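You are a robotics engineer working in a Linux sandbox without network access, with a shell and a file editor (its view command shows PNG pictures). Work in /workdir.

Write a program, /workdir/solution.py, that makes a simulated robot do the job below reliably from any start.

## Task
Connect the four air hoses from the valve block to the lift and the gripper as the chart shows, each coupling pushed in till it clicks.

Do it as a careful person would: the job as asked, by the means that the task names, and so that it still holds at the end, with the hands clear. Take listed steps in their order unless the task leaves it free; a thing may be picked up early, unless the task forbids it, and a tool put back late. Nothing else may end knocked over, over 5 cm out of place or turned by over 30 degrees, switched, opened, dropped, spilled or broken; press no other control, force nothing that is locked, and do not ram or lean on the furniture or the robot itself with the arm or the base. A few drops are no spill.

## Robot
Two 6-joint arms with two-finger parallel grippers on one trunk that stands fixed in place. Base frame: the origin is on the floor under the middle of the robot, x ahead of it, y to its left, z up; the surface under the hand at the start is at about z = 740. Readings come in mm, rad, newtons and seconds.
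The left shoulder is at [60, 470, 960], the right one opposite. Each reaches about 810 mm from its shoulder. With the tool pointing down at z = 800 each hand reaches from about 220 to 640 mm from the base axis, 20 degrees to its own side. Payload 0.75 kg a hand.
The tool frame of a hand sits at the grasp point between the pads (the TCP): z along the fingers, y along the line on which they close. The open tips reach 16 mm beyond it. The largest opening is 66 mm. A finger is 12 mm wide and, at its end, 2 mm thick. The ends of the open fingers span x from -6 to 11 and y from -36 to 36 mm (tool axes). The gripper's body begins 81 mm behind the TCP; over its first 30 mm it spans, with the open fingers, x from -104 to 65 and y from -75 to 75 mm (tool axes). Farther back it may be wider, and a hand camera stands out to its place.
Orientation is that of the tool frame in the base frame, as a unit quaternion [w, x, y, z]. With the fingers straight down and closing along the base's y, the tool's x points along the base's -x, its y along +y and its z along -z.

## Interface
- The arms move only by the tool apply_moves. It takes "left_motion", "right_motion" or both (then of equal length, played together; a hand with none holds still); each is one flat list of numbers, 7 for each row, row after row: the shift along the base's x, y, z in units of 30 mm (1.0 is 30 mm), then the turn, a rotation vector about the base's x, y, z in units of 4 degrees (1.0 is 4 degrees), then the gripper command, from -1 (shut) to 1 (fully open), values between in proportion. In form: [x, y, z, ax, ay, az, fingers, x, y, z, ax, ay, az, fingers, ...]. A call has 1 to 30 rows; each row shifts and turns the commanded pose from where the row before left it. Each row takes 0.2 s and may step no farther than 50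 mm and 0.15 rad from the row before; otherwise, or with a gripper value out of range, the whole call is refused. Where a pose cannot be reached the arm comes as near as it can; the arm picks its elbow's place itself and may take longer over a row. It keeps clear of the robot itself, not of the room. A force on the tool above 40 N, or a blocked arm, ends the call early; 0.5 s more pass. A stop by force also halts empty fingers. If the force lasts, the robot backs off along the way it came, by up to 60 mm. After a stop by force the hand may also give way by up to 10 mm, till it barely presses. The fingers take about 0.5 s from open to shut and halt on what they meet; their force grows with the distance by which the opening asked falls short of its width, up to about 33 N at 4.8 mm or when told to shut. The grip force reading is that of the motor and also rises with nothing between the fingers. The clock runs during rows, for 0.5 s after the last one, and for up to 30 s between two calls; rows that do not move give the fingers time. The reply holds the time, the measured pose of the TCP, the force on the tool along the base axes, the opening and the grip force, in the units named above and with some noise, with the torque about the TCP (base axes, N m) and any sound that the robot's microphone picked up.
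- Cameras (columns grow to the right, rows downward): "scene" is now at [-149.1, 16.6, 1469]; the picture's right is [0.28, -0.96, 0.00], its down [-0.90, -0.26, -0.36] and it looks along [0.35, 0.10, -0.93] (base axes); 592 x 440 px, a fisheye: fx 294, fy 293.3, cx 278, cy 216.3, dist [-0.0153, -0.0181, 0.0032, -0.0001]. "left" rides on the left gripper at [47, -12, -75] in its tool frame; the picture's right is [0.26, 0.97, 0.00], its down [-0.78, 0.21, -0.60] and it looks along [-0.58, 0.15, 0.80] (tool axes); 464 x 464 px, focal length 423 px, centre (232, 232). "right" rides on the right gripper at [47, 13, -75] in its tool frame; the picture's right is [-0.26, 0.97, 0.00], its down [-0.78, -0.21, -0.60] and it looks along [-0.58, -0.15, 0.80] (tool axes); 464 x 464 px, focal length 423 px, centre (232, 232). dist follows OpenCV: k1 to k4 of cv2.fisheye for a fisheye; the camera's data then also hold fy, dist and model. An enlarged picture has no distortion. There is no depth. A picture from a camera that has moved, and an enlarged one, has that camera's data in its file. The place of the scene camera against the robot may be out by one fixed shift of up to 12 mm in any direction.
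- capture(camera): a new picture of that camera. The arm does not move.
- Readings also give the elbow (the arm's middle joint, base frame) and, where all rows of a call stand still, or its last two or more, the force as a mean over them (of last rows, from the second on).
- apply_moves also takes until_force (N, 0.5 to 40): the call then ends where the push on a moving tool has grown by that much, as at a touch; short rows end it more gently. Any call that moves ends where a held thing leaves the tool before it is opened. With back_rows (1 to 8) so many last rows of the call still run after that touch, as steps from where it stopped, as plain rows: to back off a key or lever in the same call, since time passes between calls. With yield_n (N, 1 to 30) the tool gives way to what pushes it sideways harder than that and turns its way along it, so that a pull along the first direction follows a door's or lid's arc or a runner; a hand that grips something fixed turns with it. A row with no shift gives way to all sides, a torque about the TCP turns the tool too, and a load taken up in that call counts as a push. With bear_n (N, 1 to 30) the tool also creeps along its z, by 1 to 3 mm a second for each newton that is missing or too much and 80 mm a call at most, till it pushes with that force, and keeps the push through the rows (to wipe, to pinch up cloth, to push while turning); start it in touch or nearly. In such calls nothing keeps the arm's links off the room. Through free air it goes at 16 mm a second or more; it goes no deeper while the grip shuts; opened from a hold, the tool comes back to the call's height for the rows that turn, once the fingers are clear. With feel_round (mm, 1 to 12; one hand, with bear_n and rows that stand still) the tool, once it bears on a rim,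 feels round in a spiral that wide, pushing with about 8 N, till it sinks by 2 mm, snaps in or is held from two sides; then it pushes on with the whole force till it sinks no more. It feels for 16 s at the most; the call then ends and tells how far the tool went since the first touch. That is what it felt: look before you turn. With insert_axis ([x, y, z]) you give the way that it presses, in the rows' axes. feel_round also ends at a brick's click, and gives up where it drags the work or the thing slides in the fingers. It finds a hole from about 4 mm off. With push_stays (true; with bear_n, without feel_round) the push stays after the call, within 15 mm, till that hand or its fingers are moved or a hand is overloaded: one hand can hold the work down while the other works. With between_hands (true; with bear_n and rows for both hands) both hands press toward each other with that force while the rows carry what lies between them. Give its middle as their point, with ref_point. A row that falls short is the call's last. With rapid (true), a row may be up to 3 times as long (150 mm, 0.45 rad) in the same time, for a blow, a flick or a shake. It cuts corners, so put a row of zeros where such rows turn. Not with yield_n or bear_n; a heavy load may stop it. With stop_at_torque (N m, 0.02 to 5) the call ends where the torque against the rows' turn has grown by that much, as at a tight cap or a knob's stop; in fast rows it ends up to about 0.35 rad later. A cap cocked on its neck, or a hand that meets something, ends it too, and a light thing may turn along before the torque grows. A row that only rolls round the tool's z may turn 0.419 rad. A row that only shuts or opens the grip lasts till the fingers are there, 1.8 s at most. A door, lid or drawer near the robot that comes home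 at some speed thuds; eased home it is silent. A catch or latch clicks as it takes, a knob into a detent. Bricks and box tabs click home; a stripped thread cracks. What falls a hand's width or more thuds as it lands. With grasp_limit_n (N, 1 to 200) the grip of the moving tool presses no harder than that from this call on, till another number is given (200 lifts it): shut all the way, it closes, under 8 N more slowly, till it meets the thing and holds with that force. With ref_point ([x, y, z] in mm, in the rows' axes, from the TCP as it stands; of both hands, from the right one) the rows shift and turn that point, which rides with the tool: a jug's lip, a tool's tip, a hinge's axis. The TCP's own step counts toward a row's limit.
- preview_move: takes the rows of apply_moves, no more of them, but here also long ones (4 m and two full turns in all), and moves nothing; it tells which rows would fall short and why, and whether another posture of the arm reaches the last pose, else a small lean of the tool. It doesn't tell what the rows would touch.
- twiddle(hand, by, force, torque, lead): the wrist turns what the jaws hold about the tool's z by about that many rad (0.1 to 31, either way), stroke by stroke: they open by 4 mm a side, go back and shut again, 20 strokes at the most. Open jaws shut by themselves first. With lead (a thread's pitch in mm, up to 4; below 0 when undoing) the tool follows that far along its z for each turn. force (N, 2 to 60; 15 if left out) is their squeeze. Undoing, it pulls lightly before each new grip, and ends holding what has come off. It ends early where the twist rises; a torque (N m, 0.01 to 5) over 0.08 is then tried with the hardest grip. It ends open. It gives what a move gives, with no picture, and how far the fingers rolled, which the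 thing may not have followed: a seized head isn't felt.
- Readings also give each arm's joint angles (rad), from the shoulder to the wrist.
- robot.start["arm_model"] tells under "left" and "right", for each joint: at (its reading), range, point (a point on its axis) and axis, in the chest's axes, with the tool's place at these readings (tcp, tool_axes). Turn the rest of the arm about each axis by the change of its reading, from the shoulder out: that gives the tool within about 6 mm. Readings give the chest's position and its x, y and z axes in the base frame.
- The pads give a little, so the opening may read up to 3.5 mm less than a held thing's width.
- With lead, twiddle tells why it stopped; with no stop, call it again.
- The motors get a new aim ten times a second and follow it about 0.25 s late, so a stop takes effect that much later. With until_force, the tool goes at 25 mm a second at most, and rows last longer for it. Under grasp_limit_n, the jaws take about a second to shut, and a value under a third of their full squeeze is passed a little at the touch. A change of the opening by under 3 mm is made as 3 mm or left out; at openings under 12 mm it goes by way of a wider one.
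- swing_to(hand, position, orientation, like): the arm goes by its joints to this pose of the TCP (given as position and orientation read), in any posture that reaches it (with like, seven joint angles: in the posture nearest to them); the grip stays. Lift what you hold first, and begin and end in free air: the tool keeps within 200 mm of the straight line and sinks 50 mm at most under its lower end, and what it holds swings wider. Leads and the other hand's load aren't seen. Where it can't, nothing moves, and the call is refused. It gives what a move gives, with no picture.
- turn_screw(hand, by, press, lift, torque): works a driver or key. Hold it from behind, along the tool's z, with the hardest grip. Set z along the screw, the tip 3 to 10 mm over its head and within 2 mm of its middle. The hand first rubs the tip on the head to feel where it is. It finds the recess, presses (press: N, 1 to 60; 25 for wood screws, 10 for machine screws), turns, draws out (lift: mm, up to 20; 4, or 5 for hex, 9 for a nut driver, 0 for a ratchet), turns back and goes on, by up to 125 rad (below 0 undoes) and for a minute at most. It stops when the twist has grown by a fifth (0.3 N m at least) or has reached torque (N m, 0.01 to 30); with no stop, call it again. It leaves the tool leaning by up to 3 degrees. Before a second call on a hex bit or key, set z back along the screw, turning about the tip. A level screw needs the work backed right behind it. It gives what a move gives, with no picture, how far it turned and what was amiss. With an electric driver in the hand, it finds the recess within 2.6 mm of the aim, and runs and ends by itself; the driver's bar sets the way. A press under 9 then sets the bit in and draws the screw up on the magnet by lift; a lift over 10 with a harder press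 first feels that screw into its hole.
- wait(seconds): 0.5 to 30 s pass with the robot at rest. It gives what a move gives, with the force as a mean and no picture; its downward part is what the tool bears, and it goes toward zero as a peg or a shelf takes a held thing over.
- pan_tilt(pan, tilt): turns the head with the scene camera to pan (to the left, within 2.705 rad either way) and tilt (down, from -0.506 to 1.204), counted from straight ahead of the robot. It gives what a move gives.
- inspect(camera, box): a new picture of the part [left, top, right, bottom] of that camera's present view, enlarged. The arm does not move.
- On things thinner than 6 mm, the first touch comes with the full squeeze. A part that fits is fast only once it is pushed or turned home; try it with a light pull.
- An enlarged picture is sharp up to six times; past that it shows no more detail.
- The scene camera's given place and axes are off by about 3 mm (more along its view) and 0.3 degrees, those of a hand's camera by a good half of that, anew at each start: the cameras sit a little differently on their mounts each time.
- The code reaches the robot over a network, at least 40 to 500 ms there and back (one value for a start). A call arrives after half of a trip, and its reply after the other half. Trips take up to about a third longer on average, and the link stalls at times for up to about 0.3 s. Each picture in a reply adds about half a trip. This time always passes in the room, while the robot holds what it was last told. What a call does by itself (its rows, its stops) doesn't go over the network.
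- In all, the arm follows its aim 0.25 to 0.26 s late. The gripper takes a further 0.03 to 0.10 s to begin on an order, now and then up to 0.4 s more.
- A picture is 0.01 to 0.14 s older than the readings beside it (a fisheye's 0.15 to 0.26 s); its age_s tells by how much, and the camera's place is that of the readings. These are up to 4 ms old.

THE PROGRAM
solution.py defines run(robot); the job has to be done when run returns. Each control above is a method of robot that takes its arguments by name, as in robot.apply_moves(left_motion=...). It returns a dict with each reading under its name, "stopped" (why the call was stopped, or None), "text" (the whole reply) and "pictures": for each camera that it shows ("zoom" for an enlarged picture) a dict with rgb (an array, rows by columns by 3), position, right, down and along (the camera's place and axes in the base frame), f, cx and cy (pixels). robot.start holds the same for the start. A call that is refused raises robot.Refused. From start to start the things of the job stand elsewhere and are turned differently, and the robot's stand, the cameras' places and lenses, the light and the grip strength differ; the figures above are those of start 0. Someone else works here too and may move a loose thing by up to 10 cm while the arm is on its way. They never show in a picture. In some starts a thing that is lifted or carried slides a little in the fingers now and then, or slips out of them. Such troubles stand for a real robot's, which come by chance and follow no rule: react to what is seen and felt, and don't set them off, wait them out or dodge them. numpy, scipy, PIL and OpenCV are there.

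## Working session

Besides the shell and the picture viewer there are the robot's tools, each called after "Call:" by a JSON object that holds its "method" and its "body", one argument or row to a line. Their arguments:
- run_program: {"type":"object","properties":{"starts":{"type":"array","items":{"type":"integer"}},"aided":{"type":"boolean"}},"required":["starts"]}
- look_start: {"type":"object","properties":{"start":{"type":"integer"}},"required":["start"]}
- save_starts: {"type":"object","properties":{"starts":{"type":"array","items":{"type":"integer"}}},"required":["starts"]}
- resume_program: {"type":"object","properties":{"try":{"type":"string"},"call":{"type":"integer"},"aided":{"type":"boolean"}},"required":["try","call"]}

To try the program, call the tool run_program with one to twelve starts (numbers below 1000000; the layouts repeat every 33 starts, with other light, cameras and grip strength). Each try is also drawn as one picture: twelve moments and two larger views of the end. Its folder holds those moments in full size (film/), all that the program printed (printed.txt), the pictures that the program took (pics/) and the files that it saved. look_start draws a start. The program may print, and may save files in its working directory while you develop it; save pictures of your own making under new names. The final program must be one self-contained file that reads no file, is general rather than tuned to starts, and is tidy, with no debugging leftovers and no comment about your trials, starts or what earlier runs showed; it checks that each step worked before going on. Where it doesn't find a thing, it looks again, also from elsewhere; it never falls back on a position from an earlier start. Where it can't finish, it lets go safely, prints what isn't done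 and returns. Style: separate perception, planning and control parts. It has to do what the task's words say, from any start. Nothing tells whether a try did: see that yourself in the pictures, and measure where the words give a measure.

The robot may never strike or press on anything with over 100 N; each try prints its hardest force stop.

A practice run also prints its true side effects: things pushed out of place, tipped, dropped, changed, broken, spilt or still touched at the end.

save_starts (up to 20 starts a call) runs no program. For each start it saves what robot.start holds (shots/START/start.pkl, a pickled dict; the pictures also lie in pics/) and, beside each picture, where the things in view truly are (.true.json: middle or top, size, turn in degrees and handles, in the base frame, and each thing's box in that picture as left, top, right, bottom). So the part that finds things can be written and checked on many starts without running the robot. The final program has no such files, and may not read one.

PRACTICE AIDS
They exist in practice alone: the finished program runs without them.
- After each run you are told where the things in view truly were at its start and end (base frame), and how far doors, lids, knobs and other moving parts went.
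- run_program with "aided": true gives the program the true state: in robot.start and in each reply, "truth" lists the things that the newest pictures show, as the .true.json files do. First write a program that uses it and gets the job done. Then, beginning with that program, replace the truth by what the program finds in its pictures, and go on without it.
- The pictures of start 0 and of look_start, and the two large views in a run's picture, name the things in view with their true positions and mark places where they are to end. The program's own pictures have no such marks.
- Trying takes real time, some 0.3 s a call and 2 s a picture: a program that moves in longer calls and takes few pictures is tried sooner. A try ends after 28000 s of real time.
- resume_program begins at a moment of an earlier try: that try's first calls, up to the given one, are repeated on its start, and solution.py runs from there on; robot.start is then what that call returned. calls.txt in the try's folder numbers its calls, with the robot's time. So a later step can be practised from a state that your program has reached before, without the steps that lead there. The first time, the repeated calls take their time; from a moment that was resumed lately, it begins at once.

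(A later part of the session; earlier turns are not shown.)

```bash
cd /workdir; cat src/d_hoses.py
```

```text
# ======================================================================================
# Perception: colours and couplings
# ======================================================================================

def chroma(view):
    """White-balanced colour of each pixel as a complex number (its angle is the hue), and brightness."""
    if "chroma" not in view.cache:
        rgb = cv2.GaussianBlur(view.rgb.astype(np.float32), (0, 0), 0.6)
        top = rgb.max(axis=2)
        grey = rgb[(np.ptp(rgb, axis=2) < 0.27 * top) & (top > 70) & (top < 250)]
        if len(grey) > 2000:
            cast = np.median(grey / grey.mean(axis=1, keepdims=True), axis=0)
            rgb = rgb / cast.astype(np.float32)
        red, green, blue = np.moveaxis(rgb, 2, 0)
        view.cache["chroma"] = red - (green + blue) / 2 + 0.866j * (green - blue), rgb.max(axis=2)
    return view.cache["chroma"]


def strength(view, colour):
    """How much of a hose's colour each pixel has."""
    if colour not in view.cache:
        turned = chroma(view)[0] * np.exp(-1j * HUES[colour] * DEG)
        width = HUE_WIDTHS[colour] * DEG
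        view.cache[colour] = np.float32(np.abs(turned) * np.clip(3 - 2 * np.abs(np.angle(turned)) / width, 0, 1))
    return view.cache[colour]


def colour_mask(view, colour):
    if ("mask", colour) not in view.cache:
        amount = strength(view, colour)
        peak = cv2.dilate(amount, np.ones((5, 5), np.uint8))
        view.cache["mask", colour] = np.uint8((amount > PURITIES[colour] * chroma(view)[1] + 4) & (amount > 0.45 * peak))
    return view.cache["mask", colour]


def outline(view, coupling, spacing=1.5):
    """Points, in the coupling's own frame, at which its colour ends in the picture; and the outward normals."""
    pixels = view.project(coupling.to_world(HEX_VERTICES))
    ring = cv2.convexHull(np.float32(pixels), returnPoints=False).ravel()
    points, normals = [], []
    for i, j in zip(ring, np.roll(ring, -1)):
        side = pixels[j] - pixels[i]
        apart = spacing / 2 if i // 6 == j // 6 else spacing
        count = min(int(norm(side) / max(apart * view.scale(coupling.middle), 2)), 30)
        normal = unit([side[1], -side[0]])
        for t in (np.arange(count) + 0.5) / max(count, 1):
            points.append(HEX_VERTICES[i] * (1 - t) + HEX_VERTICES[j] * t)
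            normals.append(normal * np.sign(normal @ (pixels[i] - pixels.mean(axis=0))))
    points, normals = np.reshape(points, (-1, 3)), np.reshape(normals, (-1, 2))
    eye = coupling.frame @ (view.position - coupling.middle)
    if abs(eye[0]) < HEX_HALF:
        return points, normals
    # An end face shows. The metal on it hides part of its far edge; there the colour ends at the metal's foot.
    end, radius = (HEX_HALF, NIPPLE_RADIUS) if eye[0] > 0 else (-HEX_HALF, FERRULE_RADIUS)
    toward = unit(eye * [0, 1, 1])
    sideways = np.cross([1, 0, 0], toward)
    shown = (np.abs(points[:, 0] - end) > 0.01) | (np.abs(points @ sideways) > radius + 0.3)
    angles = np.linspace(-0.9, 0.9, np.sum(~shown))[:, None]
    foot = [end, 0, 0] + radius * (np.cos(angles) * toward + np.sin(angles) * sideways)
    outward = unit(view.project(coupling.along(end)) - pixels.mean(axis=0))
    return np.vstack([points[shown], foot]), np.vstack([normals[shown], np.tile(outward, (len(foot), 1))])


def find_outline(view, colour, coupling, reach):
    """Where the colour ends near each outline point: (points, normals, pixels) of those found."""
    points, normals = outline(view, coupling)
    pixels = view.project(coupling.to_world(points))
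    span = max(reach * view.scale(coupling.middle), 1.5) + 2.5
    steps = np.arange(-span, span, 0.5)
    across = pixels[:, None] + steps[:, None] * normals[:, None]
    profile = sample(strength(view, colour), across)
    purity = np.minimum(profile / (sample(chroma(view)[1], across) + 10), 0.4)
    merit = (purity[:, :-8] - 1.5 * purity[:, 8:]) * (1 - 0.4 * np.abs(steps[4:-4]) / span)
    rows, best = np.arange(len(pixels)), merit.argmax(axis=1)
    drop = np.maximum(-np.gradient(profile, axis=1), 0) * (np.abs(np.arange(len(steps)) - best[:, None] - 4) <= 6)
    weight = np.maximum(drop - 0.3 * drop.max(axis=1, keepdims=True), 0) + 1e-9
    edges = pixels + (weight @ steps / weight.sum(axis=1))[:, None] * normals
    good = (merit[rows, best] > 0.1) & view.inside(edges, 3)
    return points[good], normals[good], edges[good]


def fit_coupling(views, colour, coupling, prior=None, reaches=(4, 2.5, 1.5, 0.8)):
    """Fits the hex body to its outline in the views; `prior` gives further residuals of a pose."""
    prior = prior or near_to(coupling, 10.0, 0.5)
    for reach in reaches:
        found = [(view, *find_outline(view, colour, coupling, reach)) for view in views]

        def misses(candidate):
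            return np.concatenate([np.sum((view.project(candidate.to_world(points)) - edges) * normals, axis=1)
                                   for view, points, normals, edges in found])

        soft = np.concatenate([np.full(len(edges), max(0.25 * reach * view.scale(coupling.middle), 0.5))
                               for view, _, _, edges in found])
        for _ in range(5):
            weights = 0.8 / np.sqrt(1 + (misses(coupling) / soft) ** 2)
            trials = [coupling] + [coupling.nudged(step) for step in np.eye(6) * 1e-3]
            r = np.array([np.r_[misses(trial) * weights, prior(trial)] for trial in trials])
            slope = (r[1:] - r[0]) / 1e-3
            damping = np.diag([0.01] * 3 + [10.0] * 3)
            coupling = coupling.nudged(-np.linalg.solve(slope @ slope.T + damping, slope @ r[0]))
    return coupling


def near_to(expected, shift, tilt):
    """A prior for `fit_coupling`: within about `shift` mm and `tilt` rad of this pose."""
    return lambda c: np.r_[(c.middle - expected.middle) / shift, (c.axis - expected.axis) / tilt]


def support(view, colour, coupling, reach=0.8):
    """The share of the coupling's outline that the picture bears out."""
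    return len(find_outline(view, colour, coupling, reach)[0]) / max(len(outline(view, coupling)[0]), 1)


def agreement(view, colour, coupling):
    """Like `support`, but each outline point counts only as far as it is right to a pixel."""
    points, normals, edges = find_outline(view, colour, coupling, 0.3)
    misses = np.sum((view.project(coupling.to_world(points)) - edges) * normals, axis=1)
    return np.sum(1 / (1 + misses ** 2)) / max(len(outline(view, coupling)[0]), 1)


def coverage(view, colour, points):
    pixels = view.project(points)
    return sample(np.float32(colour_mask(view, colour)), pixels) * view.inside(pixels)


def thick_patches(view, colour, scale):
    """Middles of the patches of a colour that are about as big as a coupling, the likeliest first."""
    depth = cv2.distanceTransform(colour_mask(view, colour), cv2.DIST_L2, 5) / scale
    count, labels, stats, middles = cv2.connectedComponentsWithStats(np.uint8(depth > 3.6))
    areas = stats[:, cv2.CC_STAT_AREA] / scale ** 2
    fitting = [i for i in range(1, count) if 12 < areas[i] < 520 and depth[labels == i].max() < 11]
    return [middles[i] for i in sorted(fitting, key=lambda i: abs(np.log(areas[i] / 150)))]


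def thin_strands(view, colour, scale):
    """Pixels of each long, thin patch of a colour, the longest first."""
    mask = colour_mask(view, colour)
    depth = cv2.distanceTransform(mask, cv2.DIST_L2, 5) / scale
    count, labels, stats, _ = cv2.connectedComponentsWithStats(mask)
    fitting = [i for i in range(1, count) if stats[i, 2:4].max() > 25 * scale and np.mean(depth[labels == i]) < 2.2]
    return sorted((np.argwhere(labels == i)[:, ::-1] for i in fitting), key=len, reverse=True)


def best_axis(views, colour, middle):
    """The direction in which a hex body, with a hose behind it and none in front, best fills the masks."""
    height = np.linspace(-1, 1, 400)
    angle = np.arange(400) * np.pi * (3 - np.sqrt(5))
    axes = np.c_[np.sqrt(1 - height[:, None] ** 2) * np.c_[np.cos(angle), np.sin(angle)], height]
    probes = np.array([(s, w, 1) for s in (-12, -8, 8, 12) for w in (-4.5, 0, 4.5)]
                      + [(s, w, -1) for s in (-12, -6, 0, 6, 12) for w in (-9, 9)]
                      + [(s, 0, -0.5 * np.sign(s)) for s in (-30, -27, -24, 24, 27, 30)])
    score = 0
    for view in views:
        sideways = unit(np.cross(axes, middle - view.position))
        points = middle + probes[:, :1] * axes[:, None] + probes[:, 1:2] * sideways[:, None]
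        score = score + coverage(view, colour, points) @ probes[:, 2]
    return axes[np.argmax(score)]


def hose_behind(views, colour, coupling):
    """Above zero if the hose joins the coupling at its tail, below zero if at the supposed nipple."""
    def joins(sign):
        stubs = np.array([coupling.circle(sign * distance, 1.5, 4) for distance in (23, 25, 27, 30)])
        return np.mean([coverage(view, colour, stubs).max(axis=1) for view in views])
    return joins(-1) - joins(1)


def find_couplings(views, colour, near):
    """Every coupling of this colour that shows in at least two of the views."""
    patches = [(view, view.rays(pixel)) for view in views for pixel in thick_patches(view, colour, view.scale(near))[:5]]
    found = []
    for (first, a), (second, b) in itertools.combinations(patches, 2):
        if first is second or a @ b > np.cos(8 * DEG):
            continue
        s, t = np.linalg.lstsq(np.c_[a, -b], second.position - first.position, rcond=None)[0]
        ends = np.array([first.position + s * a, second.position + t * b])
        middle = ends.mean(axis=0)
        if norm(ends[0] - ends[1]) > 9 or norm(middle - near) > 170 or any(norm(c.middle - middle) < 11 for c in found):
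            continue
        guess = Coupling(middle, best_axis(views, colour, middle))
        fits = [fit_coupling(views, colour, guess.nudged(np.r_[0, 0, 0, guess.axis * roll])) for roll in (0, 30 * DEG)]
        coupling = max(fits, key=lambda c: sum(support(view, colour, c, 0.3) for view in views))
        if sorted(support(view, colour, coupling, 2.0) for view in views)[-2] > 0.55:
            sign = 1 if hose_behind(views, colour, coupling) >= 0 else -1
            found.append(Coupling(coupling.middle, sign * coupling.axis, coupling.corner))
    return found


def search_spots(views, colour, bench, chart):
    """Places where the hands' cameras should look for a hose's couplings, the likeliest first."""
    patches, strands = [], []
    for view in views:
        scale = view.scale(view.on_level(view.size / 2, bench))
        card = np.float32(view.project([chart.point(*at) for at in ((-210, 0), (210, 0), (210, 300), (-210, 300))]))

        def on_bench(pixel):
            x, y, _ = view.on_level(pixel, bench)
            return 150 < x < 720 and abs(y) < 680 and cv2.pointPolygonTest(card, tuple(map(float, pixel)), False) < 0

        patches += [view.on_level(p, bench + HEX_RADIUS) for p in thick_patches(view, colour, scale) if on_bench(p)]
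        strands += [view.on_level(s, bench) for s in thin_strands(view, colour, scale) if on_bench(s.mean(axis=0))]
    strands = sorted(strands, key=len, reverse=True)[:3]
    patches.sort(key=lambda patch: not any(norm(strand - patch).min() < 40 for strand in strands))
    ends = [strand[pick(strand[:, 0])] for pick in (np.argmin, np.argmax) for strand in strands]
    anywhere = [np.array([x, y, bench]) for x in (240, 450) for y in (500, 300, 100, -100, -300, -500)]
    spots = []
    for spot in patches[:4] + ends + anywhere:
        if all(norm(spot - earlier) > 40 for earlier in spots):
            spots.append(spot)
    return spots


def clutter(views, points):
    """A cost for the share of these points at which all views show a hose."""
    return 30 * max(np.min([coverage(view, colour, points) for view in views], axis=0).mean() for colour in HUES)


def fit_held(view, colour, held, tool):
    """The pose, in the tool's frame, of the coupling between the fingers; or None."""
    def fit(tilt, roll, freedom, reaches):
        guess = held.nudged(np.r_[0, 0, 0, roll * held.axis + [0, tilt, 0]] * DEG)
        loosely = near_to(guess, 3.0, freedom)

        def prior(coupling):
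            c = coupling.seen_from(*tool)
            return np.r_[loosely(c), c.middle[1] / 1.5, c.axis[1] / 0.01]

        coupling = fit_coupling([view], colour, guess.moved(*tool), prior, reaches)
        return agreement(view, colour, coupling) - 0.005 * abs(tilt), coupling.seen_from(*tool)

    rough = [(tilt, roll, 0.03, (8, 4, 2, 1, 0.5)) for tilt in (0, 12, -12) for roll in (0, 20, -20)]
    fine = [(tilt, 0, 0.15, (1, 0.5, 0.3, 0.3)) for tilt in (4, -4)]
    for trials in (rough, fine):
        score, held = max((fit(*trial) for trial in trials), key=lambda result: result[0])
    return held if score > 0.25 else None


def protrusion(view, colour, mouth):
    """How far the coupling in a socket stands proud of it; infinite if none is seen there."""
    def prior(coupling):
        return np.r_[(coupling.along(HEX_HALF) - mouth)[:2] / 0.3, coupling.axis[:2] / 0.02]

    fits = [fit_coupling([view], colour, Coupling(mouth + (HEX_HALF + height) * UP, -UP, direction(roll * DEG)), prior)
            for height in (0, 4, 8) for roll in (0, 30)]
    best = max(fits, key=lambda coupling: agreement(view, colour, coupling))
    return best.middle[2] - mouth[2] - HEX_HALF if support(view, colour, best) > 0.3 else np.inf


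def hose_at_nipple(view, coupling):
    """Whether a hose shows beside the nipple or under it, where it would get pinched."""
    points = np.vstack([coupling.circle(HEX_HALF + distance, 6, 8) for distance in range(5, 20, 2)])
    return clutter([view], points) > 2


def find_socket(view, expected):
    """The middle of a socket's mouth, from the place and size of its bright ring; or None."""
    image = np.log(view.whiteness() + 8)
    angles = np.linspace(0, 2 * np.pi, 32, endpoint=False)
    circle = np.c_[np.cos(angles), np.sin(angles), np.zeros(32)]
    ray = unit(expected - view.position)
    sideways = unit(np.cross(ray, UP))
    frame = np.array([sideways, np.cross(ray, sideways), ray])
    best = expected
    for across, count, along in ((5.0, 51, [0]), (0.4, 9, np.arange(-5, 5.1, 1)), (0.1, 5, np.arange(-1, 1.1, 0.25))):
        spread = np.linspace(-across, across, count)
        middles = best + np.array(list(itertools.product(spread, spread, along))) @ frame
        inner, ring, outer = (sample(image, view.project(middles[:, None] + radius * circle))
                              for radius in (RING_RADIUS - 0.7, RING_RADIUS, RING_RADIUS + 0.7))
        score = np.tanh(2 * (ring - inner)).mean(axis=1) + np.tanh(2 * (ring - outer)).mean(axis=1)
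        best = middles[score.argmax()]
    return best if score.max() > 0.5 else None


# ======================================================================================
# Perception: the chart
# ======================================================================================

def find_chart(view, bench):
    """The chart and the colours of its rows from the top down, found by its four bars; or None."""
    bars = []
    for colour in HUES:
        count, labels, stats, _ = cv2.connectedComponentsWithStats(colour_mask(view, colour))
        for i in 1 + np.argsort(-stats[1:, cv2.CC_STAT_AREA])[:6]:
            pixels = np.argwhere(labels == i)[:, ::-1].astype(float)
            if len(pixels) < 150:
                break
            spread, axes = np.linalg.eigh(np.cov(pixels.T))
            width, length = np.sqrt(12 * np.abs(spread))
            if 9 * width < length < 26 * width and len(pixels) > 0.88 * width * length:
                ends = pixels.mean(axis=0) + np.outer([-0.5, 0.5], length * axes[:, 1])
                bars.append((colour, sorted(ends, key=lambda end: -heading_of(view.rays(end)))))
                break
    if len(bars) < len(HUES):
        return None
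    bars.sort(key=lambda bar: -view.rays(bar[1])[:, 2].sum())
    seen = np.array([ends for _, ends in bars])

    def misses(x):
        return (view.project(Chart([x[0], x[1], bench], x[2]).bar_ends()) - seen).ravel()

    fit = least_squares(misses, [*view.on_level(seen[-1].mean(axis=0), bench + 20)[:2], 0], loss="soft_l1")
    chart = Chart([*fit.x[:2], bench], fit.x[2])
    if np.median(np.abs(fit.fun)) > 4 * view.scale(chart.foot):
        return None
    return chart, [colour for colour, _ in bars]


def last_word(view, corners, words):
    """The last of so many words in a field, as a normalised pattern; zeros if there is no writing."""
    size = np.int32(5 * norm(corners[[1, 3]] - corners[0]))
    grey = np.float32(view.flattened(view.project(corners), *size.tolist())).mean(axis=2)
    paper, darkest = np.percentile(grey, [70, 1])
    ink = np.clip((paper - grey) / max(paper - darkest, 25), 0, 1)
    labels, _ = ndimage.label(ink > 0.45)
    letters = [i + 1 for i, (rows, _) in enumerate(ndimage.find_objects(labels))
               if 0.22 * size[1] < rows.stop - rows.start < size[1]]
    rows, columns = (np.unique(index) for index in np.nonzero(np.isin(labels, letters)))
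    if len(columns) < 5:
        return np.zeros(64 * 24)
    first = columns[np.diff(columns).argmax() + 1] if words > 1 else columns[0]
    word = cv2.resize(ink[rows[0]:rows[-1] + 1, first:columns[-1] + 1], (64, 24), interpolation=cv2.INTER_AREA)
    word = cv2.GaussianBlur(word, (0, 0), 1.0).ravel()
    return unit(word - word.mean())


def read_chart(view, chart, colours, blocks, block_views):
    """For each colour its two ports, by comparing the chart's writing with the blocks' labels; or None."""
    wiring = {colour: [] for colour in colours}
    for column, kinds, words in ((Chart.NUMBER, ["valve"], 1), (Chart.GOAL, ["lift", "gripper"], 2)):
        ports = [(kind, i) for kind in kinds for i in range(len(blocks[kind].sockets()))]
        labels = np.array([last_word(block_views[kind], blocks[kind].labels()[i], 1) for kind, i in ports])
        likeness = np.array([last_word(view, field, words) for field in chart.fields(column)]) @ labels.T
        rows, chosen = linear_sum_assignment(-likeness)
        if np.sum((likeness[rows, chosen] > 0.7) & (likeness.argmax(axis=1) == chosen)) < len(rows) - 1:
            return None
        for colour, i in zip(colours, chosen):
            wiring[colour].append(ports[i])
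    return wiring
```

```bash
cd /workdir; cat src/c_view.py
```

```text
# ======================================================================================
# Perception: pictures, labels, blocks and calibration
# ======================================================================================

def sample(image, pixels):
    return ndimage.map_coordinates(image, [pixels[..., 1], pixels[..., 0]], order=1, mode="nearest")


class View:
    """A picture with its camera. `position` and `axes` get corrected by the calibration."""

    def __init__(self, camera, picture):
        self.camera, self.joints, self.rgb = camera, None, picture["rgb"]
        self.read_position = np.array(picture["position"], float)
        self.read_axes = orthonormal(np.array([picture["right"], picture["down"], picture["along"]], float).T)
        self.position, self.axes = self.read_position, self.read_axes
        self.focal = np.array([picture["f"], picture.get("fy", picture["f"])], float)
        self.centre = np.array([picture["cx"], picture["cy"]], float) - 0.5
        self.fisheye = picture["dist"] if picture.get("model") == "fisheye" else None
        self.size = np.array(self.rgb.shape[1::-1])
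        self.cache = {}

    def depth(self, points):
        return (np.asarray(points, float) - self.position) @ self.axes[:, 2]

    def scale(self, point):
        """Pixels for one millimetre at this point."""
        return self.focal[0] / np.maximum(self.depth(point), 20.0)

    def project(self, points):
        v = (np.asarray(points, float) - self.position) @ self.axes
        if self.fisheye is None:
            return self.centre + self.focal * v[..., :2] / np.maximum(v[..., 2:], 1.0)
        angle = np.arctan2(norm(v[..., :2]), v[..., 2])
        bent = angle * (1 + sum(k * angle ** (2 * i + 2) for i, k in enumerate(self.fisheye)))
        return self.centre + self.focal * unit(v[..., :2]) * bent[..., None]

    def inside(self, pixels, margin=0):
        return np.all((pixels >= margin) & (pixels <= self.size - 1 - margin), axis=-1)

    def rays(self, pixels):
        flat = (np.asarray(pixels, float) - self.centre) / self.focal
        return unit(flat @ self.axes[:, :2].T + self.axes[:, 2])

    def on_level(self, pixels, z):
        rays = self.rays(pixels)
        return self.position + rays * ((z - self.position[2]) / np.minimum(rays[..., 2], -0.02))[..., None]

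    def whiteness(self):
        if "white" not in self.cache:
            self.cache["white"] = cv2.GaussianBlur(self.rgb.astype(np.float32), (0, 0), 0.7).min(axis=2)
        return self.cache["white"]

    def flattened(self, quad, width, height):
        """The part of the picture in a quadrilateral, as an upright rectangle."""
        target = np.float32([[0, 0], [width, 0], [width, height], [0, height]]) - 0.5
        warp = cv2.getPerspectiveTransform(np.float32(quad), target)
        return cv2.warpPerspective(self.rgb, warp, (width, height), borderMode=cv2.BORDER_REPLICATE)


def sharpen_quad(image, quad):
    """Moves the sides of a bright quadrilateral onto its edges; None if they aren't straight."""
    steps = np.arange(-2.5, 2.6, 0.25)
    for _ in range(2):
        lines = []
        for a, b in zip(quad, np.roll(quad, -1, axis=0)):
            normal = unit([b[1] - a[1], a[0] - b[0]])
            normal *= np.sign(normal @ (a - quad.mean(axis=0)))
            points = a + np.linspace(0.15, 0.85, 15)[:, None] * (b - a)
            drop = -np.gradient(sample(image, points[:, None] + steps[:, None] * normal), axis=1)
            weight = np.maximum(drop - 0.5 * drop.max(axis=1, keepdims=True), 0) + 1e-9
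            points = points + ((weight @ steps) / weight.sum(axis=1))[:, None] * normal
            dx, dy, x, y = cv2.fitLine(np.float32(points), cv2.DIST_HUBER, 0.3, 0.01, 0.01).ravel()
            lines.append([dy, -dx, dx * y - dy * x])
        corners = np.cross(np.roll(lines, 1, axis=0), lines)
        if np.abs(corners[:, 2]).min() < 0.15:
            return None
        corners = corners[:, :2] / corners[:, 2:]
        if norm(corners - quad).max() > 5:
            return None
        quad = corners
    return quad


def bright_quads(view):
    """Corners, clockwise in the picture, of every bright four-sided patch."""
    image, quads = view.whiteness(), []
    for level in range(60, 250, 10):
        contours, tree = cv2.findContours(np.uint8(image > level), cv2.RETR_CCOMP, cv2.CHAIN_APPROX_SIMPLE)
        for contour, links in zip(contours, tree[0] if contours else []):
            area = cv2.contourArea(contour)
            if links[3] >= 0 or not 100 < area < 40000:
                continue
            hull = cv2.convexHull(contour)
            quad = cv2.approxPolyDP(hull, 0.12 * np.sqrt(area), True).reshape(-1, 2).astype(float)
            if len(quad) != 4 or area < 0.85 * cv2.contourArea(hull) or not view.inside(quad, 3).all():
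                continue
            if any(norm(quad.mean(axis=0) - known.mean(axis=0)) < 4 for known in quads):
                continue
            quad = sharpen_quad(image, quad)
            if quad is not None:
                quads.append(quad if cv2.contourArea(np.float32(quad), True) > 0 else quad[::-1])
    return np.array(quads).reshape(-1, 4, 2)


def find_blocks(view):
    """Recognises blocks by the size and spacing of their port labels, and by their colour."""
    flats = [view.on_level(quad, BENCH_Z + BLOCK_HEIGHT) for quad in bright_quads(view)]
    found = {}
    for kind, shape in BLOCK_SHAPES.items():
        size = np.repeat(shape["label"], 2) * 2
        middles = np.array([f.mean(axis=0) for f in flats
                            if np.abs(np.sort(norm(f - np.roll(f, 1, axis=0))) - size).max() < 4.5])
        span = shape["ports"][0] - shape["ports"][-1]
        for first, last in itertools.permutations(middles, 2):
            if first[1] < last[1] or abs(norm(first - last) / span - 1) > 0.07:
                continue
            block = Block(kind, (first + last) / 2, heading_of(first - last) - np.pi / 2)
            hits = sum(norm(middles - m).min() < 6 for m in block.labels()[:-1].mean(axis=1))
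            top = view.project(block.to_world([[x, 0, 0] for x in range(-6, 34, 2)]))
            red, green, _ = (np.median(sample(view.rgb[..., i], top)) for i in range(3))
            is_teal = green > 1.45 * red and green > red + 25
            if hits >= min(3, len(shape["ports"])) and is_teal == (kind == "lift"):
                found[kind] = block
    return found


def match_labels(view, blocks, slack):
    """Pairs bright patches with block labels when the picture may be off by `slack` rad."""
    quads = bright_quads(view)
    keys = [(kind, i) for kind, block in blocks.items() for i in range(len(block.labels()))]
    expected = view.project(np.concatenate([block.labels() for block in blocks.values()])) @ [1, 1j]
    seen = np.concatenate([np.roll(quads, k, axis=1) for k in range(4)]) @ [1, 1j]
    best_score, best = 0.0, []
    for model, quad in itertools.product(expected, seen):
        shift = abs(quad.mean() - model.mean()) / (slack * view.focal[0])
        if shift > 1:
            continue
        for tolerance in (9, 5):
            gain = np.vdot(model - model.mean(), quad - quad.mean()) / np.sum(np.abs(model - model.mean()) ** 2)
            misses = np.abs((gain * (expected - model.mean()) + quad.mean())[:, None] - seen).max(axis=2)
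            hits = np.flatnonzero(misses.min(axis=1) < tolerance)
            if abs(gain - 1) > 0.2 or not len(hits):
                break
            model, quad = expected[hits], seen[misses.argmin(axis=1)[hits]]
        else:
            score = len(hits) - 0.9 * shift
            if score > best_score:
                best_score, best = score, [(keys[i], np.c_[q.real, q.imag]) for i, q in zip(hits, quad)]
    return best


class Calibration:
    """Joint offsets, camera mounts and block poses, fitted together to all label corners seen."""

    SPREAD = {"scene": np.r_[[8.0] * 3, [0.3 * DEG] * 3],
              "left": np.r_[np.array([1, 0.7, 0.7, 3, 3, 3]) * DEG, [1.5] * 3, [0.17 * DEG] * 3]}
    SPREAD["right"] = SPREAD["left"]

    def __init__(self, kinematics):
        self.kinematics = kinematics
        self.errors = {camera: np.zeros(len(spread)) for camera, spread in self.SPREAD.items()}
        self.blocks, self.sightings, self.bench = {}, [], BENCH_Z

    def offsets(self, hand):
        return self.errors[hand][:6]

    def true_pose(self, hand, joints, position, axes):
        """Where something that rides on a hand truly is, given its pose as read."""
        read_tcp, read_axes = self.kinematics[hand].pose(joints)
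        true_tcp, true_axes = self.kinematics[hand].pose(joints + self.offsets(hand))
        change = true_axes @ read_axes.T
        return true_tcp + change @ (position - read_tcp), change @ axes

    def correct(self, view):
        position, axes = view.read_position, view.read_axes
        if view.camera != "scene":
            position, axes = self.true_pose(view.camera, view.joints, position, axes)
        mount = self.errors[view.camera][-6:]
        view.position, view.axes = position + axes @ mount[:3], axes @ turn(mount[3:])
        return view

    def misses(self, sighting, labels):
        view, matches = sighting
        self.correct(view)
        return np.array([view.project(labels[kind][i]) - quad for (kind, i), quad in matches])

    def add(self, view, slack, fewest=3):
        """Takes in one more picture; tells whether its labels agree with all the others."""
        matches = match_labels(self.correct(view), self.blocks, slack)
        if len(matches) < fewest:
            return False
        before = self.pack()
        self.sightings.append((view, matches))
        self.adjust()
        labels = {kind: block.labels() for kind, block in self.blocks.items()}
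        agrees = all(np.median(norm(self.misses(s, labels))) < 1.3 for s in self.sightings)
        if agrees and all(np.abs(self.errors[c] / spread).max() < 4.5 for c, spread in self.SPREAD.items()):
            return True
        self.sightings.pop()
        self.unpack(before)
        return False

    def pack(self):
        poses = [[*block.origin[:2], block.yaw * 100] for block in self.blocks.values()]
        return np.concatenate([self.errors[c] / spread for c, spread in self.SPREAD.items()]
                              + [[(self.bench - BENCH_Z) / 2]] + poses)

    def unpack(self, values):
        for camera, spread in self.SPREAD.items():
            self.errors[camera], values = values[:len(spread)] * spread, values[len(spread):]
        self.bench = BENCH_Z + 2 * values[0]
        for block, (x, y, yaw) in zip(self.blocks.values(), values[1:].reshape(-1, 3)):
            block.origin, block.yaw = np.array([x, y, self.bench + BLOCK_HEIGHT]), yaw / 100

    def adjust(self):
        start, poses = self.pack(), 3 * len(self.blocks)

        def residuals(values):
            self.unpack(values)
            labels = {kind: block.labels() for kind, block in self.blocks.items()}
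            r = np.concatenate([self.misses(s, labels).ravel() for s in self.sightings]) / 0.5
            return np.r_[r / (1 + r * r / 2) ** 0.25, values[:-poses], (values - start)[-poses:] / 100]

        self.unpack(least_squares(residuals, start, ftol=1e-4, max_nfev=25).x)
```

```bash
cd /workdir; cat src/e_plan.py
```

```text
# ======================================================================================
# Planning: obstacles
# ======================================================================================

ROBOT_STAND = Box(np.array([-120.0, 0.0, 533.0]), np.eye(3), [300, 700, 300])
FINGERTIP = np.array([4.5, 0.0, 16.0])
ARCH_HEIGHT = 160.0                 # of plugged hoses over the bench
TRAVEL_HEIGHT = 210.0               # of the TCP over the bench
HOVER_HEIGHT = 125.0                # of a nipple over its socket
TETHER = HOSE_LENGTH - 60           # the farthest that a hose's two ends are carried apart
RELEASE_OPENING = 26.0
PLUG_TILTS = np.array([35, 28, 21]) * DEG
OTHER_TILTS = np.array([45, 10, -10, -30]) * DEG
HOPELESS = 100.0                    # the cost of what can't be done


class Setback(Exception):
    """A step didn't work; the job goes on from whatever state that left."""


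def shortfall(value, wanted):
    return max(0.0, 1 - value / wanted)


@functools.lru_cache(None)
def hand_spheres(hand, opening):
    """Spheres (x, y, z, radius) that enclose a hand, in the tool's frame."""
    finger = [((1, 8), 2, 13, 3), ((-2, 8), 4.5, 5, 4.5), ((-4, 9), 7.5, -5, 7), ((-8, 10), 11, -18, 9),
              ((-12, 14), 15, -33, 11), ((-17, 1, 19), 18, -50, 12)]
    side = SIDE[hand]
    return np.array([(x, s * (opening / 2 + y), z, r) for xs, y, z, r in finger for x in xs for s in (1, -1)]
                    + [(x, y, -85, 19) for x in (-13, 13) for y in range(-60, 61, 30)]
                    + [(52, -12 * side, -80, 15), (-92, 10 * side, -113, 22), (-62, 8 * side, -118, 22),
                       (0, 0, -125, 34), (0, 0, -160, 36), (0, 0, -200, 40)], float)


def spheres_apart(a, b):
    return (norm(a[..., :, None, :3] - b[..., None, :, :3]) - a[..., :, None, 3] - b[..., None, :, 3]).min(axis=(-1, -2))


class Room:
    """Boxes that the arms keep off."""

    def __init__(self, boxes):
        self.boxes = boxes
        self.middles, self.axes, self.halves = (np.array(part, float) for part in zip(*boxes))

    @classmethod
    def around(cls, bench, things=()):
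        return cls([ROBOT_STAND, Box(np.array([0, 0, bench - 502]), np.eye(3), [2000, 2000, 500]), *things])

    def with_couplings_in(self, sockets):
        return Room(self.boxes + [Box(socket + 28 * UP, np.eye(3), [8, 8, 28]) for socket in sockets])

    def with_hoses_at(self, sockets, bench):
        return Room(self.boxes + [Box(np.r_[socket[:2], bench], np.eye(3), [90, 110, ARCH_HEIGHT]) for socket in sockets])

    def distance(self, points):
        beyond = np.abs(np.einsum("...bi,bij->...bj", points[..., None, :] - self.middles, self.axes)) - self.halves
        return (norm(np.maximum(beyond, 0)) + np.minimum(beyond.max(axis=-1), 0)).min(axis=-1)

    def gaps(self, spheres):
        return self.distance(spheres[..., :3]) - spheres[..., 3]

    def ease(self, spheres):
        """The smallest gap in radii, so that fingertips may come closer than the wrist."""
        return np.min(self.gaps(spheres) / spheres[..., 3])


# ======================================================================================
# Planning: grasps, insertions and routes
# ======================================================================================

class Grasp(namedtuple("Grasp", "hand inward tilt flip opening cost", defaults=(1, 32, 0))):
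    """The fingers cross the hex body in direction `inward`, leaning toward the nipple by `tilt`."""

    def pose(self, coupling):
        axis, sine, cosine = coupling.axis, math.sin(self.tilt), math.cos(self.tilt)
        inward = unit(self.inward - axis * (axis @ self.inward))
        z, x = cosine * inward + sine * axis, self.flip * (cosine * axis - sine * inward)
        axes = np.array([x, np.cross(z, x), z]).T
        return coupling.along(1 + 4 * sine) + (6 - 5.5 * abs(sine)) * inward - axes @ FINGERTIP, axes

    def approach(self, coupling):
        return unit(self.inward + self.pose(coupling)[1][:, 2])


def ideal_hold(tilt):
    """A coupling in the tool's frame after a grasp that went as planned."""
    coupling = Coupling(np.zeros(3), direction(0))
    return coupling.seen_from(*Grasp(None, -UP, tilt).pose(coupling))


def pluggable(held):
    """Whether a coupling held like this can be pushed home without the fingers meeting the socket."""
    return (held is not None and 12 * DEG < np.arctan2(held.axis[2], held.axis[0]) < 50 * DEG
            and -8 < (FINGERTIP - held.middle) @ held.axis < 9.5)


def upright_pose(held, heading, tip):
    """The tool's pose that stands the held coupling upright with its nipple at `tip`."""
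    axes = tool_axes(heading, 55 * DEG)
    axes = turn_between(axes @ held.axis, -UP) @ axes
    return tip - axes @ held.tip, axes


class Planner:
    """Chooses postures and paths; it moves nothing."""

    BULGES = [np.array([swing, -back, fold, 0, 0, 0]) for swing, back, fold in
              [(0, 0, 0), (0, 0.15, 0), (0, 0.3, 0.3), (0, 0.3, 0), (0, -0.2, -0.4), (0.25, 0.1, 0), (-0.25, 0.1, 0),
               (0, 0.5, 0), (0, 0.6, 0.5), (0, 0.3, -0.3)]]

    def __init__(self, kinematics, mounts):
        self.kinematics, self.mounts = kinematics, mounts
        self.bench, self.room = BENCH_Z, Room.around(BENCH_Z + 100)
        self.airspace = self.room       # the room with the arches of the plugged hoses in it

    def spheres(self, hand, q, opening=12, held=None):
        elbow, wrist, tcp, axes, _ = self.kinematics[hand].chain(q)
        local = hand_spheres(hand, round(opening))
        if held is not None:
            local = np.vstack([local, [*held.along(20), 9]])
        forearm = np.c_[np.linspace(wrist, elbow, 7)[1:], np.full(6, 35)]
        return np.vstack([np.c_[tcp + local[:, :3] @ axes.T, local[:, 3]], forearm])

    def line(self, hand, q, shift):
        """Postures from q on along a straight line, as far as the arm can follow it."""
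        path, count = [q], int(norm(shift) / 10) + 1
        while len(path) <= count and (q := self.kinematics[hand].shifted(q, shift / count)) is not None:
            path.append(q)
        return path

    def way_out(self, hand, q, shift=np.zeros(3)):
        """Postures that first move the tool by `shift` and then straight up to the height for travel."""
        path = self.line(hand, q, shift)
        rise = self.bench + TRAVEL_HEIGHT - self.kinematics[hand].pose(path[-1])[0][2]
        return path + self.line(hand, path[-1], max(rise, 0) * UP)[1:]

    def parked(self, hand):
        side = SIDE[hand]
        return self.kinematics[hand].solve(np.array([300, 520 * side, 1020]), tool_axes(-70 * DEG * side, 10 * DEG))

    def viewpoints(self, hand, target, distance, attitudes):
        """Postures that show the target to a hand's camera, each from a new direction.

        An attitude is the tool's heading, from the arm's own direction outward, and its lean, in degrees."""
        kinematics, (place, mount) = self.kinematics[hand], self.mounts[hand]
        sights = []
        for swing, lean in attitudes:
            axes = tool_axes(heading_of(target - kinematics.shoulder) + SIDE[hand] * swing * DEG, lean * DEG)
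            sight = axes @ mount @ unit([0, -0.08, 1])
            local = hand_spheres(hand, 66)
            for far in distance + np.arange(0, 200, 10):
                middles = target - far * sight + (local[:, :3] - place) @ axes.T
                if middles[:, 2].min() > self.bench + 135 and np.min(self.airspace.distance(middles) - local[:, 3]) > 30:
                    break
            q = kinematics.solve(target - far * sight - axes @ place, axes)
            if q is None or any(sight @ earlier > np.cos(22 * DEG) for earlier in sights):
                continue
            in_view = self.room.distance(target - np.arange(60, far, 10)[:, None] * sight).min() > 4
            if in_view and self.room.gaps(self.spheres(hand, q, 66)).min() > 30:
                sights.append(sight)
                yield q

    def insertion(self, hand, held, socket, room, only=None):
        """(cost, heading) of the best way to push the held coupling into the socket; or of one heading `only`."""
        kinematics, stand, best = self.kinematics[hand], Room([ROBOT_STAND]), (HOPELESS, None)
        if not pluggable(held):
            return best
        straight = heading_of(socket - kinematics.shoulder)
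        for heading in straight + np.arange(-70, 71, 5) * DEG if only is None else [only]:
            position, axes = upright_pose(held, heading, socket - NIPPLE_LENGTH * UP)
            postures = [kinematics.solve(position + shift, axes, 0.05)
                        for shift in (0, -50 * axes[:, 2], 60 * UP, (HOVER_HEIGHT + NIPPLE_LENGTH) * UP)]
            if any(q is None for q in postures) or np.ptp([q[3] for q in postures]) > 1.5:
                continue
            spheres = np.array([self.spheres(hand, q, RELEASE_OPENING) for q in postures])
            # The command for a push lies well below the hand, and the robot refuses one inside its stand.
            ease = min(room.ease(spheres), stand.ease(spheres[0] - [0, 0, 35, 0]))
            leeway = min(kinematics.leeway(q) for q in postures)
            if ease > 0.2:
                cost = abs(heading - straight) + 6 * shortfall(ease, 1.2) ** 2 + 6 * shortfall(leeway, 0.35) ** 2
                best = min(best, (cost, heading))
        return best

    def stir(self, hand, held, q):
        """A small level round from posture q and back, which lets a hose slip out from under the held coupling."""
        postures = [self.kinematics[hand].shifted(q, 15 * direction(angle)) for angle in np.arange(0, 360, 60) * DEG]
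        return [p for p in postures if p is not None and self.room.ease(self.spheres(hand, p, held=held)) > 0.2] + [q]

    def pairing(self, holds, sockets):
        """The best share-out of the sockets, as (cost, hand, port, heading) for each, the easiest first.

        `holds` gives, for each hand, the ways in which it does or could hold a coupling."""
        def step(hand, port):
            room = self.room.with_couplings_in(socket for other, socket in sockets.items() if other != port)
            cost, heading = min((self.insertion(hand, held, sockets[port], room) for held in holds[hand]),
                                key=lambda option: option[0])
            return cost, hand, port, heading

        plans = [sorted(map(step, hands, sockets)) for hands in itertools.permutations(holds, len(sockets))]
        return min(plans, key=lambda plan: sum(cost for cost, *_ in plan))

    def prospects(self, hands, sockets, other_holds):
        """What plugging would cost after a grasp, for each hand, tilt and flip."""
        costs = {key: 2 * HOPELESS for key in itertools.product(hands, [*PLUG_TILTS, *OTHER_TILTS], (1, -1))}
        for hand, (rank, tilt) in itertools.product(hands, enumerate(PLUG_TILTS)):
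            holds = {hand: [ideal_hold(tilt)]} | ({OTHER[hand]: other_holds} if len(sockets) > 1 else {})
            costs[hand, tilt, 1] = 0.7 * rank + sum(cost for cost, *_ in self.pairing(holds, sockets))
        return costs

    def grasp(self, coupling, prospects, clutter=lambda points: 0.0, reserve=0.1):
        """The cheapest grasp on a coupling, or None. `clutter` tells how much other hose lies at some points."""
        best = None
        downward = np.cross(coupling.axis, Coupling(coupling.middle, coupling.axis).corner)
        for (hand, tilt, flip), prospect in sorted(prospects.items(), key=lambda item: item[1]):
            if best and best.cost <= prospect:
                break
            kinematics = self.kinematics[hand]
            for roll, opening in itertools.product(np.arange(0, 360, 15) * DEG, (32, 22)):
                grasp = Grasp(hand, turn(roll * coupling.axis) @ downward, tilt, flip, opening)
                position, axes = grasp.pose(coupling)
                q = kinematics.solve(position, axes, reserve)
                before = None if q is None else kinematics.shifted(q, -45 * grasp.approach(coupling), reserve / 2)
                if before is None:
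                    continue
                ease = self.room.ease(np.array([self.spheres(hand, posture, opening) for posture in (q, before)]))
                if ease < 0.3:
                    continue
                swept = [coupling.along(s) + side * y * axes[:, 1]
                         for s in (-6, 1, 8) for y in np.arange(9, opening / 2 + 4, 2) for side in (1, -1)]
                cost = (prospect + (opening < 30) * 2 + 6 * shortfall(ease, 1.0) ** 2 + clutter(np.array(swept))
                        + 5 * shortfall(min(kinematics.leeway(q), kinematics.leeway(before)), 0.35) ** 2
                        + norm(position - kinematics.shoulder) / 200 + 0.5 * q[4])
                if best is None or cost < best.cost:
                    best = grasp._replace(cost=cost)
        return best

    def dangling(self, hand, held, place):
        """The posture that lets the hose's free end hang at this place, or as near to it as the arm reaches."""
        kinematics = self.kinematics[hand]
        outward = level(place - kinematics.shoulder)
        for share, lean in itertools.product((1, 0.9, 0.8, 0.7, 0.6, 0.5), (40, 48, 60, 75, 90)):
            axes = tool_axes(heading_of(outward), lean * DEG)
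            hanging = held.moved(np.zeros(3), axes).dangling_mate().middle
            q = kinematics.solve(place - (1 - share) * outward - hanging, axes)
            if q is not None:
                return q
        raise Setback("no way to hold the hose up")

    def escort(self, hand, held, socket, busy):
        """The posture in which a hand keeps its end near a socket while the other arm takes the postures `busy`."""
        kinematics, options = self.kinematics[hand], []
        others = np.vstack([self.spheres(OTHER[hand], q) for q in busy])
        for swing, radius, lean in itertools.product((0, 25, -25, 50, -50), (220, 180, 140), (30, 10, 50)):
            place = socket + radius * direction(heading_of(kinematics.shoulder - socket) + swing * DEG) + 185 * UP
            axes = tool_axes(heading_of(socket - place), lean * DEG)
            q = kinematics.solve(place - axes @ held.tail, axes)
            if q is not None:
                spheres = self.spheres(hand, q, held=held)
                room = min(spheres_apart(spheres, others), self.room.gaps(spheres).min(), 60)
                options.append((room - abs(swing) / 10 - abs(lean - 30) / 10 - abs(radius - 180) / 20, q))
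        if not options or max(score for score, _ in options) < 10:
            raise Setback("no room for the second hand")
        return max(options, key=lambda option: option[0])[1]

    def laying(self, hand, held, anchor, prospects):
        """The posture that lays the held coupling on a free part of the bench within the hose's reach of `anchor`.

        With `prospects`, only where it can be taken up again in a grasp fit for plugging."""
        steps = np.arange(-240, 241, 30)
        spots = np.array([[anchor[0] + x, anchor[1] + y, self.bench + 10] for x in steps for y in steps
                          if 100 < math.hypot(x, y) < TETHER - 50 and anchor[0] + x > 320])
        inward = unit(UP - held.axis * held.axis[2])
        in_tool = np.array([held.axis, inward, np.cross(held.axis, inward)])
        for spot in sorted(spots, key=lambda s: s[0] / 20 - min(self.room.distance(s + [0, 0, 60]), 65)
                           - min(Room(self.room.boxes[2:]).distance(s), 70)):
            for swing in (0, 40, -40, 80, -80, 120, -120):
                lying = Coupling(spot, direction(heading_of(spot - anchor) + swing * DEG))
                axes = np.array([lying.axis, -UP, np.cross(lying.axis, -UP)]).T @ in_tool
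                q = self.kinematics[hand].solve(spot - axes @ held.middle, axes)
                if q is None or self.room.ease(self.spheres(hand, q, 32)) < 0.8:
                    continue
                again = prospects and self.grasp(lying, prospects, reserve=0.25)
                if not prospects or (again and again.cost < HOPELESS):
                    return q
        raise Setback("no free place to lay the hose down")

    def route(self, starts, goals, openings, holds, anchor=None):
        """Paths for the arms in `goals` that keep off the room and each other and don't stretch the hose.

        `anchor` is the hose's plugged end, if it has one."""
        t = np.linspace(0, 1, 25)[:, None]

        @functools.lru_cache(None)
        def option(hand, index):
            kinematics = self.kinematics[hand]
            path = starts[hand] + t * (goals.get(hand, starts[hand]) - starts[hand])
            path = np.clip(path + (4 * t * (1 - t)) ** 0.7 * self.BULGES[index], kinematics.low, kinematics.high)
            path[1:-1, 2] = np.maximum(path[1:-1, 2], kinematics.crank + 0.22)
            spheres = np.array([self.spheres(hand, q, openings[hand], holds.get(hand)) for q in path])
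            tails = [holds[hand].moved(*kinematics.pose(q)).tail for q in path] if hand in holds else None
            hoses = min(lack(self.airspace.gaps(spheres).min(axis=1), 20) / 4, 15)
            return path, spheres, max(lack(self.room.gaps(spheres).min(axis=1), 30), hoses), tails

        def lack(margins, wanted):
            return max(min(wanted, margins[0] - 2, margins[-1] - 2) - margins.min(), 0)

        def trouble(choice):
            (_, left, left_lack, left_tails), (_, right, right_lack, right_tails) = map(option, HANDS, choice)
            ends = [np.array(end) for end in (left_tails, right_tails, anchor) if end is not None]
            stretch = lack(TETHER + 10 - norm(ends[0] - ends[1]), 0) if len(ends) > 1 else 0
            return max(left_lack, right_lack, lack(spheres_apart(left, right), 35), stretch)

        choices = sorted(itertools.product(*(range(len(self.BULGES) if hand in goals else 1) for hand in HANDS)), key=sum)
        best = next((choice for choice in choices if trouble(choice) == 0), None) or min(choices, key=trouble)
        if trouble(best) > 18:
            raise Setback("no clear way for the arms")
        return {hand: option(hand, index)[0] for hand, index in zip(HANDS, best) if hand in goals}
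```

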